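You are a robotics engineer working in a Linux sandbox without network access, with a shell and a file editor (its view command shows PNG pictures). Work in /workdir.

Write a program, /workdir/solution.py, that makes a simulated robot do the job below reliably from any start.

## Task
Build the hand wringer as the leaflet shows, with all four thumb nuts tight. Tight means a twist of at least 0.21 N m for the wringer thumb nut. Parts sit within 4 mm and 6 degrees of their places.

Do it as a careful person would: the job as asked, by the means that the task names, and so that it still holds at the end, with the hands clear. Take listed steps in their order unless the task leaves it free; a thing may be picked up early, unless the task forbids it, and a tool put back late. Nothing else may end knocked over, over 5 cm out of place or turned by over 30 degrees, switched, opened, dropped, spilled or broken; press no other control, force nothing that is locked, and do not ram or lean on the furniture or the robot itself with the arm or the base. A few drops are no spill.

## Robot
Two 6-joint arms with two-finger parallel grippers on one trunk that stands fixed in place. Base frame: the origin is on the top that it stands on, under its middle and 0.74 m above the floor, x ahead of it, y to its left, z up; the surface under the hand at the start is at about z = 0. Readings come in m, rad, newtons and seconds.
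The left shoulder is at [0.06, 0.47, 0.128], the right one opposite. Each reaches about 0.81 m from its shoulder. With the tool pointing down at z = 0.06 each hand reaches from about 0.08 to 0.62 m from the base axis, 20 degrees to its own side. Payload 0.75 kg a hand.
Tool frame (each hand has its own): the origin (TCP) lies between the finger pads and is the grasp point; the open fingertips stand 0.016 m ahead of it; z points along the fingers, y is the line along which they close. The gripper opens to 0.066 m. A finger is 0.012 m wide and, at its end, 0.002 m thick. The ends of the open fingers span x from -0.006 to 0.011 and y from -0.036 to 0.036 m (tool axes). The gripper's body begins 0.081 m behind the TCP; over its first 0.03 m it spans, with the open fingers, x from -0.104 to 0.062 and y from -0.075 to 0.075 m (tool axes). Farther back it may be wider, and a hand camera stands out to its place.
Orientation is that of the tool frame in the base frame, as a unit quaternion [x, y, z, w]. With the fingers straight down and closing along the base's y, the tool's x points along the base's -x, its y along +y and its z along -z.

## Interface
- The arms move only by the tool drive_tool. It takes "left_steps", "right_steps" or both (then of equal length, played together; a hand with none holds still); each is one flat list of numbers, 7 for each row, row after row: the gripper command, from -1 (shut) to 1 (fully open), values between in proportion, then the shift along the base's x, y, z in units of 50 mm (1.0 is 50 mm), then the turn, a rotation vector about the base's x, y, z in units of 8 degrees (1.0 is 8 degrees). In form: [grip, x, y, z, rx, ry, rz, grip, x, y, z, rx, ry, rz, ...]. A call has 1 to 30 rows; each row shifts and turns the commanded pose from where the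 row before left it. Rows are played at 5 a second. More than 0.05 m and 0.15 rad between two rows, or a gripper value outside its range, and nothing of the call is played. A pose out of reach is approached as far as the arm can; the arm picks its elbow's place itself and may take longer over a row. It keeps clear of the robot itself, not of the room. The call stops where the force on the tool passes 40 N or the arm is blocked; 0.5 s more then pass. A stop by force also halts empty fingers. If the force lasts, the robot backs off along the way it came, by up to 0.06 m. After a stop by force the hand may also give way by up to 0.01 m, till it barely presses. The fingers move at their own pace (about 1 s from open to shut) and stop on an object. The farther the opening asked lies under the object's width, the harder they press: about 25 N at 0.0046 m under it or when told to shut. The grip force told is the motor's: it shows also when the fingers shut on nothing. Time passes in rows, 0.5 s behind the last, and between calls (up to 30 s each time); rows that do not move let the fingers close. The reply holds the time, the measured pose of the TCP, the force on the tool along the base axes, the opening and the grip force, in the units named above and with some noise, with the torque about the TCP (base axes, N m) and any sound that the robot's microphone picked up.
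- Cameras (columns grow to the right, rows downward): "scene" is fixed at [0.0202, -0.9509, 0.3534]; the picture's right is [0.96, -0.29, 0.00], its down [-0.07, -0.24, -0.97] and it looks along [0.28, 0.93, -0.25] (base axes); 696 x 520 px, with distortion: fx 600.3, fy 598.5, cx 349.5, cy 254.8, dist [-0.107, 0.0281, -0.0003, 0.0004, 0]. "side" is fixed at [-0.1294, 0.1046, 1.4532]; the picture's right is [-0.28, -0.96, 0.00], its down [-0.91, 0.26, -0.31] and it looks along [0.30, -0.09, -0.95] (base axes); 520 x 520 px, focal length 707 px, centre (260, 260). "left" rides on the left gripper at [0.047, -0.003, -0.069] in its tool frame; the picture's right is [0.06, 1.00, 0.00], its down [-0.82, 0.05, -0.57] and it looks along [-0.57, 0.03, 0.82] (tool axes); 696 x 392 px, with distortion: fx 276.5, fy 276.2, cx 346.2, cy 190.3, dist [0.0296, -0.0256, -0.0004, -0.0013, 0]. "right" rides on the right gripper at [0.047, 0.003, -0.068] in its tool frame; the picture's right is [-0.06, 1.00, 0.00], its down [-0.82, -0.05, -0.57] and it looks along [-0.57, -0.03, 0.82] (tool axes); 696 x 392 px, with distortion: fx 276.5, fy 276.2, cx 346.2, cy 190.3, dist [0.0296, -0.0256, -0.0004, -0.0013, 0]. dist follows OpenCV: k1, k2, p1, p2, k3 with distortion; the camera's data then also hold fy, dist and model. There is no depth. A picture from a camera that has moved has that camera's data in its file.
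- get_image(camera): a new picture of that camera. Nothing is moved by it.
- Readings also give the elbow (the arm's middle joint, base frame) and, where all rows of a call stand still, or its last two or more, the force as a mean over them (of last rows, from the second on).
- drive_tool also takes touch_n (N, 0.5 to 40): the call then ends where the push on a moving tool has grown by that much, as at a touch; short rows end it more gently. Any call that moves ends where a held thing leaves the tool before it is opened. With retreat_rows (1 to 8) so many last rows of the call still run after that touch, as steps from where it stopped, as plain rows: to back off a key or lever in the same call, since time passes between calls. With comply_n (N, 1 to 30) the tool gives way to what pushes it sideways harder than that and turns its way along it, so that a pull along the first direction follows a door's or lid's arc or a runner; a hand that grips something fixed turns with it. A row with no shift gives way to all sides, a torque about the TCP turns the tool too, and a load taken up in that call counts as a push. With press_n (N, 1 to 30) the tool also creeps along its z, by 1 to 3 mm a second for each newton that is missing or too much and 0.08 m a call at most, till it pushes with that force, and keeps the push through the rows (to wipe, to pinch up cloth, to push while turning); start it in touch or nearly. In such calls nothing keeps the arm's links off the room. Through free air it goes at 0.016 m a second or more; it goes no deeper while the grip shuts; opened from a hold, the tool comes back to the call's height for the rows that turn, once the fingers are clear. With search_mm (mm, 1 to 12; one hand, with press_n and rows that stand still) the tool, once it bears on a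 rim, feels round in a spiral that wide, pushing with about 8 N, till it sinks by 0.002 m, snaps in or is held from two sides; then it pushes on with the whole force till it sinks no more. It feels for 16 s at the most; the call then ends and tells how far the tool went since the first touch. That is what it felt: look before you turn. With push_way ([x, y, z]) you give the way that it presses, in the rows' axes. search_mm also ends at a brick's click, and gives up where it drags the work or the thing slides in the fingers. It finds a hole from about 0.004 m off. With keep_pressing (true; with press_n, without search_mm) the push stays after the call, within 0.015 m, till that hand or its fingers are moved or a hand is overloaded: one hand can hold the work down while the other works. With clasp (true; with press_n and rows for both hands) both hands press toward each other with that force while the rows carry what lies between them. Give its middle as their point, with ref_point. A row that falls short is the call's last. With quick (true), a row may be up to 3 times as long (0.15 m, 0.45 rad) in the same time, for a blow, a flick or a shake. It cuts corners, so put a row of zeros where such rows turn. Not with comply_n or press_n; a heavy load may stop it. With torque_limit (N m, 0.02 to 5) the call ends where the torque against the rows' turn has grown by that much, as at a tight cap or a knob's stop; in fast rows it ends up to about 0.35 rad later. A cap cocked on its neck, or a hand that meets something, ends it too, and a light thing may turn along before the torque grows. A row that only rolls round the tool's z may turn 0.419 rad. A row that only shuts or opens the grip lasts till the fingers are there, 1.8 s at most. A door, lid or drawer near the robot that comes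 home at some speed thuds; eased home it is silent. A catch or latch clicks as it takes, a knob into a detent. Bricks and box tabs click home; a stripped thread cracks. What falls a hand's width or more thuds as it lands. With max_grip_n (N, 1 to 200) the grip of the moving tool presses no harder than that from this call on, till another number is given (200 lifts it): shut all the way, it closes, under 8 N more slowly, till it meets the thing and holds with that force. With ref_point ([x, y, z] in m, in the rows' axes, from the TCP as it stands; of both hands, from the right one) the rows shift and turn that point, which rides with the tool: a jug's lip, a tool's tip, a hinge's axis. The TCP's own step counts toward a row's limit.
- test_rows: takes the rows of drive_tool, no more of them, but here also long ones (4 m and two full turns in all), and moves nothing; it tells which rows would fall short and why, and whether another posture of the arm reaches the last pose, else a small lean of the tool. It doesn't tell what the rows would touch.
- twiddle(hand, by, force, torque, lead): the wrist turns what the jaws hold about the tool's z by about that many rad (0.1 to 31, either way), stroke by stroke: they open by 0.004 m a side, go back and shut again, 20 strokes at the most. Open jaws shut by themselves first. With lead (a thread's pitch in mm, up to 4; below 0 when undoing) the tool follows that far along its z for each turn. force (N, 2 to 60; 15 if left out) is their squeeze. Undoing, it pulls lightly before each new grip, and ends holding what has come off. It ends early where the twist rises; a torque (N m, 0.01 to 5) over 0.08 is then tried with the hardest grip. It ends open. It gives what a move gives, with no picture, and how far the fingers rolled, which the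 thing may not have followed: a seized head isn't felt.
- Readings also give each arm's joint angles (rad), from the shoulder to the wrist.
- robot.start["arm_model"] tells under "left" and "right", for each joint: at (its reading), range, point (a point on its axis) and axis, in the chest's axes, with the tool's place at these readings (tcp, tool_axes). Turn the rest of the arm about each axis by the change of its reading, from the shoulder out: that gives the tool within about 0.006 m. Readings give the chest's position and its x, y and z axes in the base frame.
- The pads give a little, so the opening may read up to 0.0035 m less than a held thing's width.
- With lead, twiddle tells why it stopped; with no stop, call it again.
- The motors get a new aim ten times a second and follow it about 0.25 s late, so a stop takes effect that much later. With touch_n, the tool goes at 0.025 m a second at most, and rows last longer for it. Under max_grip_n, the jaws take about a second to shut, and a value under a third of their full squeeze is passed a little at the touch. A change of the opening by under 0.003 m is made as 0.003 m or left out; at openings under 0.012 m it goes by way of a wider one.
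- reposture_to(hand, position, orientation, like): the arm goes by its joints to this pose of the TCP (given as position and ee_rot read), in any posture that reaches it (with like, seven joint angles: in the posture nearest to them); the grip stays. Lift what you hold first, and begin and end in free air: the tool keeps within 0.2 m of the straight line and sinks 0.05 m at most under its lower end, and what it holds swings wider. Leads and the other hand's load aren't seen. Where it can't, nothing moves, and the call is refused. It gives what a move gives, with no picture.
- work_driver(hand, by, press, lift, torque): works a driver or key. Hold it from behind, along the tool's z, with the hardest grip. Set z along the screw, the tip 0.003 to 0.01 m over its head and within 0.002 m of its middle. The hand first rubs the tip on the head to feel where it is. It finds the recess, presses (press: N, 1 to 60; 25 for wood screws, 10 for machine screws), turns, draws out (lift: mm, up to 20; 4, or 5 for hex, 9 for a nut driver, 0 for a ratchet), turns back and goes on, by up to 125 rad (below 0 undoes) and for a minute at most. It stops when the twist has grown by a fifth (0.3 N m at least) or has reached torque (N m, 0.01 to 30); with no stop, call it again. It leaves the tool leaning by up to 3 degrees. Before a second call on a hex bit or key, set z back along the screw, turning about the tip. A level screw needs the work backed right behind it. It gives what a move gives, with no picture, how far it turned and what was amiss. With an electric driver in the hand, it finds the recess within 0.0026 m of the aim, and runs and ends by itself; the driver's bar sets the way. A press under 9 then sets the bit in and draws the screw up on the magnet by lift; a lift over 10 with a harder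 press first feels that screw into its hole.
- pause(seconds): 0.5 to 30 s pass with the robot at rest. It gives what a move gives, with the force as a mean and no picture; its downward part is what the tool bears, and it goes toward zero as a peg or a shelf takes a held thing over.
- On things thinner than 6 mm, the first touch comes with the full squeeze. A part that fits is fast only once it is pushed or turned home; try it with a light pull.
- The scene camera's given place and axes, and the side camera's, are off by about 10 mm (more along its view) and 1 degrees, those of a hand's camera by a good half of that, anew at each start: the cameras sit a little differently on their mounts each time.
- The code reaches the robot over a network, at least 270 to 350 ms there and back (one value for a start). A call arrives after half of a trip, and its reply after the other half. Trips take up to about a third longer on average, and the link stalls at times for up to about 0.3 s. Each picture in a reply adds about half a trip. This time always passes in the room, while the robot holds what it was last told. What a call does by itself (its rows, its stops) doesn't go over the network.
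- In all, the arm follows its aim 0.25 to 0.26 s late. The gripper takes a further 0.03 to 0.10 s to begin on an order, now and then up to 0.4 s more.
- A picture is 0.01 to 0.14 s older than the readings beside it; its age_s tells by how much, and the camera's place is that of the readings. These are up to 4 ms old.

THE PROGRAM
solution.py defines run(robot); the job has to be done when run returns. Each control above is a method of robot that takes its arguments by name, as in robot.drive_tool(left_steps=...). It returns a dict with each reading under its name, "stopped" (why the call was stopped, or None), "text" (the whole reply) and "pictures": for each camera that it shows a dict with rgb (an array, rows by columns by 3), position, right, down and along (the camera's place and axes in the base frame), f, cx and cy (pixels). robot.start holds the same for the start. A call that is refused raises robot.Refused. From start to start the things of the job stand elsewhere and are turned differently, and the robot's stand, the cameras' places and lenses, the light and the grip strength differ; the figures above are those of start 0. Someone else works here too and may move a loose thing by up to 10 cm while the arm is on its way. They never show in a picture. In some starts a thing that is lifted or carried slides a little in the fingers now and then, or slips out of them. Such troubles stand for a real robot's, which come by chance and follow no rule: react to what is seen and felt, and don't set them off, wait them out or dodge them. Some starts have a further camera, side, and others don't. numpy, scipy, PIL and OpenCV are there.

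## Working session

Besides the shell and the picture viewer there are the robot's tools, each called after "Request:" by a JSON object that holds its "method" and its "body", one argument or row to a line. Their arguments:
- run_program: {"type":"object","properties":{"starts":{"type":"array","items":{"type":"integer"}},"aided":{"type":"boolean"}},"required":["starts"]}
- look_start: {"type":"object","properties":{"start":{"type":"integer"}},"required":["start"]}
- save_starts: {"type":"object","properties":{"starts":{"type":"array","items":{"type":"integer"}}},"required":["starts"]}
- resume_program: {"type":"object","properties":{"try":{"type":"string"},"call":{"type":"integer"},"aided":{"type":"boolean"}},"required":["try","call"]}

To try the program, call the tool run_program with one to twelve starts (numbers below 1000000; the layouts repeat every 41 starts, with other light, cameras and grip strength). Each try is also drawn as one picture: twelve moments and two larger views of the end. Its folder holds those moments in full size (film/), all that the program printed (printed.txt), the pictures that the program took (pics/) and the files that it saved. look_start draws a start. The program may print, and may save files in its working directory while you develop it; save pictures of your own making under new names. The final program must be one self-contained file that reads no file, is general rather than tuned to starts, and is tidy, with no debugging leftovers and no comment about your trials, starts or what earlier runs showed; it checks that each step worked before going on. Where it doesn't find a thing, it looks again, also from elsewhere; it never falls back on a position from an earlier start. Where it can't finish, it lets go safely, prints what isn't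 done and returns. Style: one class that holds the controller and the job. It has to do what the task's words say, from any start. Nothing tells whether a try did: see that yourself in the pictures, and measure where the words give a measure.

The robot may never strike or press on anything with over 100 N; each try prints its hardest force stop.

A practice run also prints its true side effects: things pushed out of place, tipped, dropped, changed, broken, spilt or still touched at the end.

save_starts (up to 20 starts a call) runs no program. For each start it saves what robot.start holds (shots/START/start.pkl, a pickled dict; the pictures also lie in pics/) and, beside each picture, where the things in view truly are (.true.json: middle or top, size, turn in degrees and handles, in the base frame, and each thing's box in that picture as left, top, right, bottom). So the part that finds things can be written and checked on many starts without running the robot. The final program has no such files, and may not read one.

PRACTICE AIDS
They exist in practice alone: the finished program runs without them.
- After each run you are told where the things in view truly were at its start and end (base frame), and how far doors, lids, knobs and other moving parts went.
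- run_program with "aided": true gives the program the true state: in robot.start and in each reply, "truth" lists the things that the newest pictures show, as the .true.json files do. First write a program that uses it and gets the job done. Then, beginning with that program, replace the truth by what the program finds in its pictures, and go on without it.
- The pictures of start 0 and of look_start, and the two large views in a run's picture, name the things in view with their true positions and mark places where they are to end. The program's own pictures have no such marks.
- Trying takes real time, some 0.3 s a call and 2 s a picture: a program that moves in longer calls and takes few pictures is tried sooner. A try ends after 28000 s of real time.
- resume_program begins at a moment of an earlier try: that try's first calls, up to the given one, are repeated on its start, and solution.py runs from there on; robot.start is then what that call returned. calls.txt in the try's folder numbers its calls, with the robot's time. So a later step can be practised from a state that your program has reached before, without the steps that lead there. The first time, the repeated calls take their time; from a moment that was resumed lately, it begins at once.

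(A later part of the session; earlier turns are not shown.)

```bash
cd /workdir; cat src/y_job.py | sed -n 1,420p
```

```text
# ---------------------------------------------------------------- the job

FRICTION = np.array([5, 2, 7, 2.3, 2, 4.5]) * 1e-3
LOAD_FRICTION = np.array([0, 1.7, 0, 0, 0, 0]) * 1e-3
SAG = np.array([0, 3, 3, 12, 12, 0]) * 1e-3
FREE_PACE, CARRY_PACE, NEAR_PACE, TOUCH_PACE = 36 * MM, 24 * MM, 10 * MM, 3 * MM
SURVEY_SPOTS = [(-0.14, 0.29), (0.02, 0.29), (-0.2, 0.08), (-0.14, 0.42), (-0.24, -0.08), (-0.1, -0.12), (0.03, -0.25), (-0.11, -0.28),
                (-0.25, -0.25), (-0.2, -0.42), (-0.06, -0.45), (0.07, -0.42)]
SEARCH_ORDER = (DRIVE_ROLLER, PRESSURE_ROLLER, YOKE, PAN, BUFFER, NUT, SHORT_BLOCK, TALL_BLOCK)
RELAY_COST = 2.5
AIM_OFFSETS = np.array([(0, 0, 0), (1, 1, 0), (-1, -1, 0), (1, -1, 0), (-1, 1, 0)]) * 1.4 * MM
FREE_RUN, LAST_RUN = 28.0, 18.0
SNUG_TORQUE, TIGHT_TORQUE, FIRM_TORQUE = 0.2, 0.22, 0.33


class Replay:
    def __init__(self, source):
        self.source, self.seen = source, []

    def __iter__(self):
        yield from list(self.seen)
        for each in self.source:
            self.seen.append(each)
            yield each


class Setback(Exception):
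    """A step did not work out and has to be done again."""


class Stopped(Setback):
    """A move ended before its goal."""


class Twisted(Stopped):
    """A turn ended because the torque against it had grown as far as allowed."""


class OutOfReach(Setback):
    """There is no grasp that takes a part nearer to its place."""


class Wringer:
    def __init__(self, robot):
        self.robot = robot
        self.arms = [make_arm(robot.start, hand) for hand in ('left', 'right')]
        self.station, self.base, self.parts, self.last_seen = None, None, [], {}
        self.may_have_shifted, self.shunned = False, []
        self.read(robot.start)
        for arm in self.arms:
            arm.window = make_view(robot.start['pictures'][arm.hand])
            arm.window.stated, arm.window.reading = arm.window.pose, arm.read
            arm.stated = inverse(arm.read) @ arm.window.stated
            self.set_mount(arm, arm.stated.copy())
            arm.errors, arm.drag, arm.held, arm.opening = np.zeros(18), np.zeros(6), None, FULL_OPENING
            arm.mat = np.array([0.1, 0.2, 5.0])
            arm.command, arm.is_unsure = self.command_for(arm, arm.joints), True
            arm.home = joints_for(arm, frame((0.26, 0.43 * arm.side, 0.3), np.diag([-1.0, 1, -1])))[0]

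    # ------------------------------------------------------------ driving the arms

    def read(self, reply):
        for arm in self.arms:
            arm.read = frame(arm.bias + reply[arm.hand + '_position'], Rotation.from_quat(reply[arm.hand + '_ee_rot']).as_matrix())
            arm.joints, arm.width = joints_for(arm, arm.read)[0], reply[arm.hand + '_width']
        return reply

    @staticmethod
    def command_for(arm, joints):
        """The pose to command so that the soft joints come to rest at these angles, given the way they last moved."""
        torques = gravity_torques(arm, joints, arm.held.part.kind.mass if arm.held else 0)
        return linkage(arm, joints + arm.drag * (FRICTION + LOAD_FRICTION * abs(torques)) - SAG * torques).tool

    def drive(self, arm, rows, **options):
        grip = 2 * min(arm.opening / FULL_OPENING, 1) - 1
        steps = [float(value) for row in rows for value in (grip, *row[:3] / 0.05, *np.degrees(row[3:]) / 8)]
        try:
            return self.read(self.robot.drive_tool(**{arm.hand + '_steps': steps}, **options))
        except self.robot.Refused as refusal:
            return {'stopped': f'refused ({refusal})'}

    def follow(self, arm, path, trust=0.5, opening=None, **options):
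        """Drives along joint angles, a row each, after bringing the fingers to an opening if one is given.

        What is then missing corrects the belief about the commanded pose, by the share trust."""
        rows, aims, before = [], [], arm.joints
        if opening is not None:
            arm.opening, rows, aims = opening, [np.zeros(6)], [arm.command]
        for joints in path:
            arm.drag, before = np.clip(arm.drag + (joints - before) / 0.002, -1, 1), joints
            aim = self.command_for(arm, joints)
            step = step_between(arm.command, aim)
            count = int(max(np.linalg.norm(step[:3]) / 0.048, np.linalg.norm(step[3:]) / 0.148)) + 1
            rows += [step / count] * count
            aims += [nudged(arm.command, step * (k + 1) / count) for k in range(count)]
            arm.command = aim
        rows, aims = rows + [np.zeros(6)], aims + [arm.command]
        for first in range(0, len(rows), 30):
            stop = self.drive(arm, rows[first:first + 30], **options)['stopped']
            if not stop and gap_between(arm.read, aims[first:first + 30][-1])[0] > 0.045:
                stop = 'it fell short of its way'
            if stop and 'torque grew' in stop:
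                arm.command, arm.is_unsure = arm.read, True
                raise Twisted(stop)
            if stop:
                arm.command, arm.is_unsure = self.command_for(arm, arm.joints), True
                self.may_have_shifted = True
                raise Stopped(f'the {arm.hand} arm was stopped: {stop}')
        if trust:
            missing = step_between(arm.command, self.command_for(arm, arm.joints))
            arm.command, arm.is_unsure = nudged(arm.command, missing * (1 if arm.is_unsure else trust)), False

    def tool(self, arm):
        return true_tool(arm, arm.joints)

    def glide(self, arm, poses, pace=NEAR_PACE, trust=0.5, **options):
        """Moves the tool along straight lines through one or more poses."""
        corners = [self.tool(arm), *np.reshape(poses, (-1, 4, 4))]
        path, spare = readings_for(arm, np.concatenate([line_between(a, b, pace) for a, b in zip(corners, corners[1:])]))
        if spare.min() < -0.15 or abs(np.diff(np.r_[[arm.joints], path], axis=0)).max() > 0.8:
            raise Setback(f'a straight way is out of the {arm.hand} arm\'s reach')
        self.follow(arm, path, trust, **options)

    def settle(self, arm, pose, run_up, tolerance=0.5 * MM):
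        """Brings the tool exactly to a pose: by the same short run of all joints, till friction is allowed for."""
        target = readings_for(arm, pose)[0]
        run = target - readings_for(arm, shifted(pose, run_up))[0]
        start = target - np.where(run < 0, -1, 1) * np.maximum(abs(run), 0.007)
        for _ in range(4):
            self.follow(arm, [*joint_line(arm, arm.joints, start, NEAR_PACE), start,
                              *joint_line(arm, start, target, 5 * MM)], trust=0.9)
            missing = step_between(self.tool(arm), pose)
            if np.linalg.norm(missing[:2]) < tolerance and np.linalg.norm(missing[2:] * (1, 0.2, 0.2, 0.2)) < 2 * MM:
                break

    def things(self, *left_out):
        """All that is known to stand on the table."""
        things = [Record(shape=ROBOT_FEET, pose=frame())]
        if self.station is None:
            return things + [Record(shape=UNSEEN_CLUTTER, pose=frame())]
        things += [Record(shape=STATION, pose=self.base), Record(shape=FIXTURES, pose=self.station),
                   Record(shape=LEAFLET, pose=self.station @ LEAFLET_POSE)]
        left_out += tuple(arm.held.part for arm in self.arms if arm.held)
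        return things + [each for each in self.parts if all(each is not other for other in left_out)]

    def room(self, *extra):
        """What the hands have to keep clear of."""
        return make_room([*self.things(), Record(shape=WALLS, pose=frame()), *extra],
                         frame() if self.station is None else self.station, self.shunned)

    def other(self, arm):
        return self.arms[arm is self.arms[0]]

    def travel(self, arm, goals):
        """Moves through free air to the first of some sets of joint angles that there is a way to."""
        room = self.room(*arm_bodies(self.other(arm), self.other(arm).joints))
        for margin, goal in product((AMPLE, 6 * MM), goals):
            route = find_route(room, arm, hand_bodies(max(arm.width, arm.opening), arm.held), arm.joints, goal, margin)
            if route is not None:
                path = [arm.joints] + [joints for start, end in zip([arm.joints] + route, route)
                                       for joints in joint_line(arm, start, end, CARRY_PACE if arm.held else FREE_PACE)]
                easing = [path[-1] + share * (path[-2:][0] - path[-1]) for share in (0.45, 0.15, 0)]
                return self.follow(arm, path[1:-1] + easing)
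        raise Setback(f'there is no free way for the {arm.hand} arm')

    def travel_to(self, arm, pose):
        self.travel(arm, [readings_for(arm, pose)[0]])

    def make_way_for(self, arm):
        other = self.other(arm)
        if abs(other.joints - other.home)[:3].max() > 0.1:
            self.travel(other, [other.home])

    def set_opening(self, arm, opening, **options):
        arm.opening = opening
        self.drive(arm, [np.zeros(6)] * 2, **options)

    # ------------------------------------------------------------ looking

    def snap(self, arm):
        view = make_view(self.robot.get_image(camera=arm.hand)['pictures'][arm.hand])
        view.arm, view.stated, view.reading, view.width = arm, view.pose, arm.read, arm.width
        arm.joints = self.located(view).joints
        return view

    @staticmethod
    def located(view):
        """The view, with its camera where the arm's calibration puts it and without the fingers."""
        view.joints = joints_for(view.arm, view.stated @ inverse(view.arm.stated))[0]
        tool = true_tool(view.arm, view.joints)
        view.pose = tool @ camera_mount(view.arm, view.arm.errors)
        mask_fingers(view, tool, view.width)
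        return view

    @staticmethod
    def set_mount(arm, mount):
        """Notes where the camera sits on the tool, and with that its window between the open fingers."""
        arm.mount = arm.window.pose = mount
        mask_fingers(arm.window, frame(), FULL_OPENING)

    def look_at(self, arm, points, distance, direction=-Z):
        room, bodies = self.room(), hand_bodies(FULL_OPENING)
        self.travel(arm, islice((joints for joints in viewpoints(arm, points, distance, np.array(direction, float))
                                 if clearance(room, bodies, true_tool(arm, joints)) >= AMPLE), 3))
        if arm.opening < FULL_OPENING:
            self.set_opening(arm, FULL_OPENING)
        return self.snap(arm)

    def find_station(self):
        arm = self.arms[1]
        self.make_way_for(arm)
        for x, y in product((0.4, 0.28), (0, -0.15, 0.15)):
            view = self.look_at(arm, patch_around((x, y, 0.05), 0.12), 0.36, (0, 0.5, -1))
            pose, score = search_station(view, frame((x, y, MAT_TOP)), 0.2)
            if score > 0.6:
                return pose
        raise Setback('the base of the wringer is nowhere to be seen')

    def calibrate_hands(self):
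        """Finds the station, and from it how the hands and their cameras truly lie."""
        station, views = self.find_station(), []
        for arm in self.arms[::-1]:
            self.make_way_for(arm)
            own = [self.look_at(arm, carry(station, STATION.corners), distance, (ahead, -across * arm.side, -1))
                   for distance, ahead, across in ((0.28, 0, 0.4), (0.28, 0.7, 0.2), (0.42, 0.7, 1.1), (0.4, -0.1, 1.3),
                                                   (0.26, 0, 0.9))]
            arm.stated[:3, 3], arm.bias = find_bias([arm.window, *own])
            self.set_mount(arm, find_camera_mount(own, arm.stated, FULL_OPENING))
            views += own
        fits = [fit_station(view, search_station(self.located(view), station, 0.04)[0]) for view in views]
        for _ in range(3):
            best = {arm.hand: max(fit.support for view, fit in zip(views, fits) if view.arm is arm) for arm in self.arms}
            sightings = [make_sighting(view.arm, view, fit) for view, fit in zip(views, fits)
                         if fit.support > 0.85 * best[view.arm.hand]]
            station = calibrate(self.arms, sightings, station)
            fits = [fit_station(self.located(view), station) for view in views]
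        self.station = self.base = station
        for arm in self.arms:
            arm.mat = mat_tints([view for view in views if view.arm is arm], station)
        self.last_seen = {kind.name: carry(station, kind.usual) for kind in LEAFLET_ORDER if kind.usual}

    def locate_base(self):
        """Looks whether the wringer's base, which stands loose on the mat, has been shifted with all that is on it."""
        arm = max(self.arms, key=lambda each: abs(each.joints - each.home)[:3].max())
        self.make_way_for(arm)
        view = self.look_at(arm, carry(self.base, STATION.corners), 0.3, (0.5, -0.4 * arm.side, -1))
        shape, nuts = self.built()
        stayed, moved = fit_pose(view, shape, self.base, firmness(0.7, 0.25), nuts, 5), fit_standing(view, shape, self.base, nuts)
        level = frame((*moved.pose[:2, 3], MAT_TOP), yawed(heading(moved.pose[:, 0])))
        shift, turned = gap_between(self.base, level)
        if moved.support > max(stayed.support, 0.4) and (shift > 2.5 * MM or turned > 1):
            for part in self.fitted():
                part.pose = level @ inverse(self.base) @ part.pose
            self.base = level

    def built(self):
        """The shape of the wringer as far as it is built, and apart from it the nuts, whose height changes."""
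        parts = [Record(shape=part.shape, pose=inverse(self.base) @ part.pose) for part in self.fitted() if part.kind is not NUT]
        return joined(STATION, parts), [part for part in self.fitted() if part.kind is NUT]

    # ------------------------------------------------------------ keeping track of the loose parts

    def loose(self, kind):
        return [part for part in self.parts if part.kind is kind and not part.is_fitted]

    def fitted(self):
        return [part for part in self.parts if part.is_fitted]

    def missing(self, kind):
        return len(kind.places) - sum(part.kind is kind for part in self.parts)

    def forget(self, part):
        self.parts = [each for each in self.parts if each is not part]
        self.last_seen[part.kind.name] = grounded(self.station, part.shape, part.pose)[:3, 3]

    def examine(self, view, part, reach):
        """Finds a loose part again within reach of where it was; forgets it if it is not there."""
        things = self.things(part)
        covers = covers_of(view, things, part.pose, radius_of(part.shape))
        fit = fit_lying(view, part.kind, self.station, part.pose, covers, 8)
        if reach or fit.rating < SURE:
            rival = search_part(view, part.kind, self.station, part.pose[:3, 3], reach or 0.01, things)
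            is_other = any(overlap(part.shape, rival.pose, each.pose) for each in self.loose(part.kind) if each is not part)
            fit = rival if rival.rating > fit.rating + 0.04 and not is_other else fit
        if fit.rating < DOUBTFUL - 0.05:
            self.forget(part)
            return False
        part.pose = aligned(part.kind, fit.pose, part.pose)
        return True

    def confirm(self, view, part):
        """Whether a view that shows only some of a large part bears out its pose."""
        covers = covers_of(view, self.things(part), part.pose, radius_of(part.shape))
        fit = fit_pose(view, part.shape, part.pose, firmness(1.5, 0.5), covers, 8)
        return fit.support > 0.33 and gap_between(fit.pose, part.pose)[0] < 4 * MM

    def check_parts(self, view, besides=None):
        """Brings up to date those loose parts that a view shows well."""
        for part in self.parts:
            distance = np.linalg.norm(part.pose[:3, 3] - view.pose[:3, 3])
            if not part.is_fitted and part is not besides and distance < 0.3:
                covers = covers_of(view, self.things(part), part.pose, radius_of(part.shape))
                if visible_edges(view, part.shape, part.pose, covers).share > 0.9:
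                    self.examine(view, part, 0)

    def survey(self, kinds):
        """Looks over the table, first where parts were last seen, till all parts of these kinds are known."""
        views = []
        for offset in ((0, 0), (-0.06, 0.07), (0.05, -0.06), (-0.06, -0.07)):
            spots = list(carry(self.station, [(x + offset[0], y + offset[1], 0.01) for x, y in SURVEY_SPOTS]))
            while spots:
                wanted = [kind for kind in SEARCH_ORDER if self.missing(kind) and any(kind is each for each in kinds)]
                if not wanted:
                    return
                near = self.last_seen.get(wanted[0].name, spots[0])
                spots.sort(key=lambda spot: np.linalg.norm(spot - near) + 0.3 * (spot[1] * near[1] < 0))
                batch, spots = spots[:4], spots[4:]
                for spot in sorted(batch, key=lambda spot: -spot[1]):
                    arm = self.arms[int(spot[1] < self.station[1, 3])]
                    self.make_way_for(arm)
                    views = views[-7:] + [self.look_at(arm, patch_around(spot, 0.1), 0.29)]
                    if any(offset):
                        self.check_parts(views[-1])
                for kind in SEARCH_ORDER:
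                    self.collect(views[-6:], kind)

    def collect(self, views, kind):
        """Adds the missing parts of a kind that the views show; a doubtful one gets a close look first."""
        if self.missing(kind):
            for fit in hunt(views, kind, self.station, self.things(), self.missing(kind), self.last_seen.get(kind.name)):
                part = Record(kind=kind, shape=kind.shape, pose=fit.pose, is_fitted=False, is_tight=False, leeway=0)
                self.parts.append(part)
                if fit.rating < SURE:
                    self.examine(self.look_closely(part), part, 0.015)

    def look_closely(self, part, arm=None):
        arm = arm or self.arms[int(part.pose[1, 3] < self.station[1, 3])]
        self.make_way_for(arm)
        return self.look_at(arm, carry(part.pose, part.shape.corners), 0.13 + radius_of(part.shape), (0.3, -0.2 * arm.side, -1))

    # ------------------------------------------------------------ moving the parts

    def goals_for(self, kind, place):
        """The part's place, then poses on the mat that lead to it in one and in two more moves."""
        room = self.room()
        goal = make_goal(self.base @ place @ kind.symmetries, kind.way_in @ self.base[:3, :3].T, lean=50, is_final=True)
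        for _ in range(4):
            if len(goal.poses):
                yield goal
                goal = relay_goal(self.arms, room, kind, self.station, goal)

    def choose(self, parts, goals):
        """The best way to bring one of some parts to the nearest goal that any of them can get to."""
        room, best = self.room(), Record(cost=np.inf)
        for moves, goal in enumerate(goals):
            for part, arm in product(parts, self.arms):
                plan = plan_transfer(arm, room, part, goal)
                plan.cost += RELAY_COST * moves
                best = min(best, plan, key=lambda each: each.cost)
            if best.cost < RELAY_COST * (moves + 2):
                break
        return best

    @contextmanager
    def working_at(self, tool):
        """Notes a pose of the tool as one to shun if what is done there goes wrong."""
        try:
            yield
        except Setback:
            self.shunned.append(tool)
            raise

    def pick(self, plan):
        arm, part, kind = plan.arm, plan.part, plan.part.kind
        self.make_way_for(arm)
        before = part.pose
        if kind.is_large and not self.examine(self.look_closely(part, arm), part, 0.02):
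            raise Setback(f'the {kind.name} is no longer where it was')
        arm.opening = min(plan.width + 2 * PICK_GAP, FULL_OPENING)
        self.travel_to(arm, backed_off(part.pose @ plan.grasp, PICK_BACK))
        view = self.snap(arm)
        if not (self.confirm(view, part) if kind.is_large else self.examine(view, part, 0.02)):
            raise Setback(f'the {kind.name} is no longer where it was')
        self.check_parts(view, part)
        tool, (shift, turned) = part.pose @ plan.grasp, gap_between(before, part.pose)
        if shift > 12 * MM or turned > 15 or crowding(self.room(), tool, arm.opening, [], PICK_BACK / 2, part.leeway + MM) == np.inf:
            raise Setback(f'the {kind.name} lies otherwise than it seemed')
        self.settle(arm, backed_off(tool, 12 * MM), -14 * MM * tool[:3, 2], 1 * MM)
        self.glide(arm, tool, 4 * MM, trust=0)
        if gap_between(self.tool(arm), tool)[0] > 6.5 * MM:
            self.glide(arm, backed_off(tool, PICK_BACK))
            raise Setback(f'the fingers did not get round the {kind.name}')
        self.grip(arm, part, inverse(plan.grasp), plan.width)
        self.glide(arm, shifted(self.tool(arm), LIFT * Z))
        self.check_grip(arm)

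    def grip(self, arm, part, meant, width):
        """Shuts the fingers on a part. They centre it and square it up; otherwise it stays as it lay."""
        self.set_opening(arm, 0, max_grip_n=part.kind.squeeze)
        lying = step_between(meant, inverse(self.tool(arm)) @ part.pose)
        arm.held = Record(part=part, shape=part.shape, pose=nudged(meant, lying * (1, 0, 1, 0, 1, 0)), taken_at=self.tool(arm))
        if not -5 * MM < arm.width - width < 3 * MM:
            raise Setback(f'the fingers did not close on the {part.kind.name} as they should')

    def is_holding(self, arm):
        self.set_opening(arm, 0)
        return arm.width > 1 * MM

    def check_grip(self, arm):
        """Measures how the part sits in the fingers; gives the view."""
        held, kind, view = arm.held, arm.held.part.kind, self.snap(arm)
        fit = fit_held(view, kind, self.tool(arm), held.pose, [Record(shape=STATION, pose=self.base)])
        if fit.support < (0.25 if kind.is_large else 0.4) or arm.width < 1 * MM:
            raise Setback(f'the {kind.name} is not in the fingers as it should be')
        held.pose = aligned(kind, inverse(self.tool(arm)) @ fit.pose, held.pose)
        return view

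    def deliver(self, arm, goals):
        """Brings the held part to the nearest goal that its grip allows; tells whether that was its place."""
        room, grasp = self.room(), Record(pose=inverse(arm.held.pose), width=arm.width + 2 * MM)
```

```bash
cd /workdir; cat src/y_job.py | sed -n 420,820p
```

```text
        room, grasp = self.room(), Record(pose=inverse(arm.held.pose), width=arm.width + 2 * MM)
        best = (np.inf, None, None)
        for moves, goal in enumerate(goals):
            cost, index = make_approach(arm, room, goal, [grasp], 2.5 * MM).best_with(0)
            best = min(best, (cost + RELAY_COST * moves, goal, goal.poses[index]), key=lambda each: each[0])
            if best[0] < RELAY_COST * (moves + 2):
                break
        cost, goal, target = best
        if cost == np.inf:
            raise Setback(f'the {arm.held.part.kind.name} cannot be put anywhere with this grip')
        with self.working_at(self.tool_for(arm, target)):
            (self.seat if goal.is_final else self.put_down)(arm, target, goal.way)
        return goal.is_final

    def tool_for(self, arm, pose):
        return pose @ inverse(arm.held.pose)

    def let_go(self, arm, way=()):
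        """Opens the fingers a little and draws the hand back, or out along a way; the part is noted where it was let go."""
        part, tool = arm.held.part, self.tool(arm)
        part.pose = tool @ arm.held.pose
        self.set_opening(arm, min(arm.width + 2 * PLACE_GAP + 2 * MM, FULL_OPENING), max_grip_n=200)
        arm.held = None
        self.glide(arm, [shifted(tool, offset) for offset in way[::-1]] or backed_off(tool, PLACE_BACK), 8 * MM)
        return part

    def put_down(self, arm, target, way):
        self.travel_to(arm, self.tool_for(arm, shifted(target, way[0])))
        self.check_grip(arm)
        self.settle(arm, self.tool_for(arm, shifted(target, 7 * MM * Z)), 14 * MM * Z, 2 * MM)
        self.bring(arm, shifted(target, -1 * MM * Z), TOUCH_PACE, trust=0)
        self.leave(arm)

    def leave(self, arm):
        """Lets go of a loose part and looks how it lies; it is forgotten if it is not there."""
        part = self.let_go(arm)
        part.pose = grounded(self.station, part.shape, part.pose)
        self.examine(self.look_closely(part, arm) if part.kind.is_large else self.snap(arm), part, 0.015)

    def base_in(self, view, shape, covers, least_support=0.28):
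        """The pose of the wringer's base as a view has it, which allows for what is left of that hand's errors."""
        fit = fit_pose(view, shape, self.base, firmness(2, 0.25), covers, 5)
        if fit.support < least_support:
            self.may_have_shifted = True
            raise Setback('the base of the wringer does not show where it was')
        return fit.pose

    def take_aim(self, arm, hover):
        """Holds the part near a pose, where the camera sees past it; the base's pose as it is seen from there."""
        tool, room, bodies = self.tool_for(arm, hover), self.room(), hand_bodies(arm.width, arm.held)
        poses = [pose for pose in sighting_poses(arm, tool, self.base, self.fitted(), hover[:3, 3] - 0.02 * Z)
                 if readings_for(arm, pose)[1] > 0 and clearance(room, bodies, pose) > 8 * MM]
        self.travel(arm, [readings_for(arm, pose)[0] for pose in poses[:3] + [tool]])
        view = self.check_grip(arm)
        return self.base_in(view, STATION, self.fitted() + placed_on(self.tool(arm), [arm.held]))

    def bring(self, arm, poses, pace=NEAR_PACE, trust=0.5):
        self.glide(arm, self.tool_for(arm, poses), pace, trust)

    def line_up(self, arm, place, way):
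        """Brings the held part just over its place; gives that place as this hand finds it."""
        target = self.take_aim(arm, shifted(place, way[0])) @ inverse(self.base) @ place
        if readings_for(arm, self.tool_for(arm, shifted(target, np.r_[way, [0 * Z]])))[1].min() < -0.08:
            raise Setback(f'the {arm.held.part.kind.name} has shifted too far in the fingers')
        self.travel_to(arm, self.tool_for(arm, shifted(target, way[0])))
        if arm.held.part.kind.ledge:
            self.bring(arm, shifted(target, way))
        self.settle(arm, self.tool_for(arm, shifted(target, way[-1])), 12 * MM * Z)
        return target

    def seat(self, arm, place, way):
        """Lowers the held part into its place, and starts afresh where it catches or does not sit right."""
        part = arm.held.part
        for reach in (3.5 * MM, 5 * MM, 6 * MM):
            target = self.line_up(arm, place, way)
            try:
                is_down = self.tip_in(arm, target, reach) if part.kind.ledge else self.slip_on(arm, target, way[-1][2])
            except Setback:
                if self.is_holding(arm):
                    self.lift_off(arm, target, way)
                    raise
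                is_down = True
            if is_down and self.release(arm, place, way):
                return
            self.lift_off(arm, target, way)
        self.may_have_shifted = True
        raise Setback(f'the {part.kind.name} does not go into its place')

    def lift_off(self, arm, target, way):
        """Takes the held part back out along its way in, without turning it."""
        self.glide(arm, shifted(self.tool(arm), way[::-1] - Z * (self.tool(arm) @ arm.held.pose - target)[2, 3]), 7 * MM)

    def release(self, arm, place, way):
        """Lets go of a part in its place and tells whether it sits right; if not, it is gripped again."""
        held, part, tool, width = arm.held, arm.held.part, self.tool(arm), arm.width
        self.let_go(arm, way)
        part.pose, part.is_fitted, opening = place, True, arm.opening
        if self.is_in_place(arm, part):
            return True
        part.is_fitted = False
        if width > 1 * MM:
            arm.opening = opening
            self.travel_to(arm, shifted(tool, way[0]))
            self.glide(arm, shifted(tool, np.r_[way, [0 * Z]]), 5 * MM, trust=0)
            self.set_opening(arm, 0, max_grip_n=part.kind.squeeze)
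            arm.held = held
            if arm.width > width - 3 * MM:
                return False
            self.let_go(arm, way)
        self.forget(part)
        raise Setback(f'the {part.kind.name} has not stayed in its place')

    def shows_in_place(self, view, part):
        view.pose = self.base @ inverse(self.base_in(view, STATION, self.fitted(), 0)) @ view.pose
        covers = [Record(shape=STATION, pose=self.base)] + [each for each in self.fitted() if each is not part]
        fit = fit_pose(view, part.shape, part.pose, firmness((2, 2, 1.5), 1), covers, 5)
        is_seen = fit.share > 0.08 and fit.support > (0.33 if part.kind.is_large else 0.46)
        return is_seen and gap_between(fit.pose, part.pose)[0] < 3.8 * MM

    def is_in_place(self, arm, part):
        """Looks whether a part that has been let go sits where it belongs, if need be from a second side."""
        return (not part.kind.is_large and self.shows_in_place(self.snap(arm), part)
                or self.shows_in_place(self.look_closely(part, arm), part))

    def heights(self, arm, pose):
        """How far the corners of the held part lie above where a pose would have them."""
        held, now = arm.held, self.tool(arm) @ arm.held.pose
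        return (carry(now, held.shape.corners) - carry(aligned(held.part.kind, pose, now), held.shape.corners))[:, 2]

    def feel_about(self, arm, pose):
        """Rubs the held part round in a small spiral, so that its bores find the rods."""
        angles = np.arange(1, 25) * np.pi / 4
        spiral = np.c_[np.cos(angles), np.sin(angles), 0 * angles] * np.linspace(1, 3.5, 24)[:, None] * MM
        self.follow(arm, readings_for(arm, shifted(self.tool_for(arm, pose), np.r_[spiral, [0 * Z]]))[0], trust=0)

    def tip_in(self, arm, target, reach):
        """Gets a part between the pedestals: one end first, which is slid home against its side, then the other."""
        def ways(side):
            steps = [(1, 7, 3), (1, 0, 3), (-1, -0.5, 3), (-0.85, -5, 0), (0, -7, 0)]
            return self.tool_for(arm, np.array([nudged(target, np.r_[0, side * y * reach, ledge + z * MM, np.radians(side * slant), 0, 0])
                                                for y, z, slant in steps]))

        room, bodies, ledge = self.room(), hand_bodies(arm.width), arm.held.part.kind.ledge
        self.glide(arm, max(ways(1), ways(-1), key=lambda tools: min(clearance(room, bodies, each) for each in tools)), 2 * MM, trust=0)
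        for level in np.linspace(ledge - 7 * MM, -1.5 * MM, int(ledge / 0.03) + 2)[1:]:
            self.bring(arm, shifted(target, level * Z), 5 * MM, trust=0)
            self.check_grip(arm)
            if self.heights(arm, shifted(target, max(level, 0) * Z)).max() > 5.5 * MM + ledge / 12:
                return False
        return True

    def sinks_to(self, arm, pose, pace):
        """Lowers the held part to a pose; tells whether the hand has followed, if need be after feeling about."""
        self.bring(arm, pose, pace, trust=0)
        if self.heights(arm, pose).mean() > 5.5 * MM and not arm.held.part.kind.squash:
            self.feel_about(arm, pose)
        return self.heights(arm, pose).mean() < 6.5 * MM

    def enter(self, arm, over):
        """Gets the rods under the held part into its bores, if need be by trying a little to each side; gives how deep.

        A soft part may slide in the fingers when it catches, so it has to show twice that it goes along."""
        depths = np.array([16, 22] if arm.held.part.kind.squash else [16]) * MM
        for offset in AIM_OFFSETS:
            if offset.any():
                self.lift_off(arm, over, np.array([4 * MM * Z]))
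                self.check_grip(arm)
                self.settle(arm, self.tool_for(arm, shifted(over, offset)), 8 * MM * Z)
            for inside in shifted(over, offset - depths[:, None] * Z):
                if not self.sinks_to(arm, inside, TOUCH_PACE):
                    break
                self.check_grip(arm)
                if self.heights(arm, inside).max() > 7 * MM:
                    break
            else:
                return depths[-1]
        return 0

    def slip_on(self, arm, target, height):
        """Lowers the held part over the rods in stages and presses it down; tells whether it may be let go.

        A bearing block keeps to the outer side of its play, so as to pass the roller's shoulder.
        A soft part that binds on its rod slides the rest of the way once it is no longer squeezed."""
        kind, depth = arm.held.part.kind, self.enter(arm, shifted(target, height * Z))
        if not depth:
            return False
        outward = 1.3 * MM * Y * np.sign((target - self.base)[1, 3]) * (kind is TALL_BLOCK or kind is SHORT_BLOCK)
        levels = np.linspace(height - depth, (0 if kind.squash else -3) * MM, int(height / 0.026) + 2)[1:]
        is_down = all(self.sinks_to(arm, shifted(target, outward + level * Z), 5 * MM) for level in levels)
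        if kind.squash or not is_down:
            return bool(kind.squash)
        self.check_grip(arm)
        return self.heights(arm, target).mean() < 4 * MM

    def transfer(self, parts, goals):
        """Moves one of some parts toward a goal; tells whether it is then in its place."""
        plan = self.choose(parts, goals)
        if plan.cost == np.inf:
            raise OutOfReach(f'no hand can get at a {parts[0].kind.name}')
        with self.working_at(plan.part.pose @ plan.grasp):
            self.pick(plan)
        return self.deliver(plan.arm, goals)

    def advance(self, parts, goals):
        """The same, or else something that makes it possible next time."""
        try:
            return self.transfer(parts, goals)
        except OutOfReach as setback:
            self.note(setback)
            self.make_room_for(min(parts, key=lambda part: part.leeway))

    def places_aside(self, part):
        """The goals for a part that is in the way: poses on the open mat from which it can get to its place."""
        return Replay(islice(self.goals_for(part.kind, part.kind.places[-1]), 1, None))

    def make_room_for(self, part):
        """Looks again at a part that no hand can get at; moves a neighbour away, or else allows tighter grasps."""
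        if self.examine(self.look_closely(part), part, 0.02):
            gaps = [(distance_to(each.shape, carry(inverse(each.pose) @ part.pose, part.shape.corners)).min(), index)
                    for index, each in enumerate(self.parts) if not each.is_fitted and each is not part]
            neighbours = [self.parts[index] for gap, index in sorted(gaps) if gap < 0.07]
            part.leeway = min(part.leeway + 1.5 * MM, 4.5 * MM)
            for each in neighbours:
                if self.picking_cost(each) < np.inf:
                    return self.transfer([each], self.places_aside(each))

    def picking_cost(self, part, *extra):
        return min(picking_cost(arm, self.room(*extra), part) for arm in self.arms)

    def clear_the_wheel(self):
        """Moves away those parts that no hand could get at once the drive roller's wheel hangs over them."""
        wheel = Record(shape=DRIVE_ROLLER.shape, pose=self.base @ DRIVE_ROLLER.places[0])
        for _ in range(6):
            self.attempt(self.survey, LEAFLET_ORDER)
            near = [part for part in self.parts if gap_between(part.pose, shifted(wheel.pose, -0.13 * Y))[0] < 0.13]
            shut_in = [part for part in near if not part.is_fitted and self.picking_cost(part, wheel) > 1.8]
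            if not shut_in:
                return
            part = min(shut_in, key=self.picking_cost)
            self.attempt(self.advance, [part], self.places_aside(part))

    def install(self, kind, place):
        """Gets a part of this kind into a place, by way of the mat where one move will not do."""
        def step(tries):
            if not self.loose(kind) or tries == 4:
                self.survey([kind])
            if not self.loose(kind):
                raise Setback(f'there is no {kind.name} to be seen')
            return self.advance(self.loose(kind), Replay(self.goals_for(kind, place)))

        if not any(self.attempt(step, tries) for tries in range(12)):
            raise Setback(f'the {kind.name} could not be fitted')

    def attempt(self, action, *arguments):
        """Does something; after a setback the hands are freed and it gives None."""
        try:
            self.recover()
            return action(*arguments)
        except (Setback, ArithmeticError, ValueError) as setback:
            self.note(setback)

    def note(self, setback):
        print(setback)

    def recover(self):
        """Frees the hands after a setback: what one still holds is put back, and what it has lost is looked for afresh."""
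        for arm in self.arms:
            if arm.held:
                if not self.is_holding(arm):
                    self.forget(self.let_go(arm))
                    continue
                pose = shifted(arm.held.taken_at, 2 * MM * Z)
                if gap_between(self.tool(arm), pose)[0] > LIFT:
                    self.travel_to(arm, shifted(pose, LIFT * Z))
                self.glide(arm, pose, 5 * MM, trust=0)
                self.leave(arm)
        if self.may_have_shifted and self.base is not None:
            self.may_have_shifted = False
            self.locate_base()

    # ------------------------------------------------------------ the thumb nuts

    @contextmanager
    def fingers_round(self, nut, level):
        """Keeps open fingers round a nut as if it were at a level; gives the arm and the joint angles of its stroke."""
        arm = self.arms[int(nut.pose[1, 3] < self.base[1, 3])]
        tools = turning_stroke(arm, make_room(self.things(nut), self.station), frame((*nut.pose[:2, 3], MAT_TOP + level * MM)))
        if len(tools) < 3:
            raise Setback('there is no room to turn a thumb nut')
        self.make_way_for(arm)
        arm.opening = NUT_OPENING
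        self.travel_to(arm, shifted(tools[len(tools) // 2], LIFT * Z))
        tools = self.base_in(self.snap(arm), *self.built()) @ inverse(self.base) @ tools
        self.follow(arm, readings_for(arm, shifted(tools[len(tools) // 2::-1], LIFT * Z))[0])
        self.settle(arm, shifted(tools[0], 22 * MM * Z), 12 * MM * Z, 1 * MM)
        try:
            self.glide(arm, tools[0], 4 * MM, trust=0)
            yield arm, readings_for(arm, tools)[0]
        finally:
            self.set_opening(arm, NUT_OPENING)
            self.glide(arm, shifted(self.tool(arm), LIFT * Z))

    def wind(self, arm, stroke, torque, slowness=1):
        """Turns a nut through one stroke and goes back with open fingers, unless the twist grows to a torque; tells if it did."""
        path = np.concatenate([np.linspace(a, b, slowness + 1)[1:] for a, b in zip(stroke, stroke[1:])])
        try:
            self.follow(arm, path, trust=0, opening=0, torque_limit=torque, max_grip_n=200)
            is_stopped = False
        except Twisted:
            self.follow(arm, [stroke[np.linalg.norm(stroke - arm.joints, axis=1).argmin()]], trust=0)
            is_stopped = True
        if not 23 * MM < arm.width < 30 * MM:
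            raise Setback('the fingers did not close on a thumb nut as they should')
        if not is_stopped:
            raised = readings_for(arm, shifted(true_tool(arm, stroke[::-1]), 4 * MM * Z))[0]
            self.follow(arm, [*raised, stroke[0]], opening=NUT_OPENING)
            if gap_between(self.tool(arm), true_tool(arm, stroke[0]))[0] > 6 * MM:
                raise Setback('the fingers have strayed from a thumb nut')
        return is_stopped

    def spin_down(self, nut):
        """Runs a nut most of its way down with the fingertips, which pass over the yoke's bar and so have long strokes."""
        with self.fingers_round(nut, NUT_ABOVE_BAR) as (arm, stroke):
            while nut.turned < FREE_RUN and not self.wind(arm, stroke, SNUG_TORQUE):
                nut.turned += STROKE_STEP * (len(stroke) - 1)

    def tighten(self, nut):
        """Turns a nut with a deep grip till the twist stops the hand. It is tight if that comes at once at the next visit.

        That visit begins with a firmer pull, in which weak fingers slip."""
        with self.fingers_round(nut, NUT_TIGHT) as (arm, stroke):
            count = int(LAST_RUN / (STROKE_STEP * (len(stroke) - 1)))
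            pulls = [(FIRM_TORQUE, 2), (TIGHT_TORQUE, 2)] * nut.is_snug + [(SNUG_TORQUE, 1)] * count
            stopped_in = next((index for index, pull in enumerate(pulls) if self.wind(arm, stroke, *pull)), np.inf)
        nut.pose = frame((*nut.pose[:2, 3], MAT_TOP + NUT_TIGHT * MM))
        nut.is_tight = nut.is_snug and stopped_in < 2 and self.is_in_place(arm, nut)
        nut.is_snug = True

    def tighten_nuts(self):
        """Runs all four nuts down, then goes round them till each has shown that it is tight."""
        nuts = [part for part in self.fitted() if part.kind is NUT]
        for nut in nuts:
            nut.turned, nut.is_snug = 0, False
            for _ in range(2):
                if nut.turned < FREE_RUN / 2:
                    self.attempt(self.spin_down, nut)
        for _ in range(5):
            nuts.reverse()
            for nut in nuts:
                if not nut.is_tight:
                    self.attempt(self.tighten, nut)

    # ------------------------------------------------------------ the whole job

    def assemble(self):
        """Puts all parts into their places, in the leaflet's order."""
        for _ in range(3):
            if self.station is None:
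                self.attempt(self.calibrate_hands)
        if self.station is None:
            raise Setback('the hands could not find their bearings')
        self.attempt(self.survey, LEAFLET_ORDER)
        for kind in LEAFLET_ORDER:
            if kind is DRIVE_ROLLER:
                self.clear_the_wheel()
            for place in kind.places:
                self.install(kind, place)

    def stand_clear(self, arm):
        self.travel(arm, [arm.home])
        return True

    def report(self):
        undone = [f'{kind.name}: {len(kind.places) - count} not fitted' for kind in LEAFLET_ORDER
                  if (count := sum(part.kind is kind for part in self.fitted())) < len(kind.places)]
        if (count := sum(part.is_tight for part in self.parts)) < len(NUT.places):
            undone.append(f'{NUT.name}: {len(NUT.places) - count} not shown to be tight')
        print('Not done: ' + '; '.join(undone) if undone else 'The wringer is built and its four thumb nuts are tight.')

    def build(self):
        try:
            self.assemble()
            self.tighten_nuts()
        except Setback as setback:
            self.note(setback)
        for arm in sorted(self.arms, key=lambda each: -abs(each.joints - each.home)[:3].max()):
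            any(self.attempt(self.stand_clear, arm) for _ in range(3))
        self.report()


def run(robot):
    Wringer(robot).build()
```

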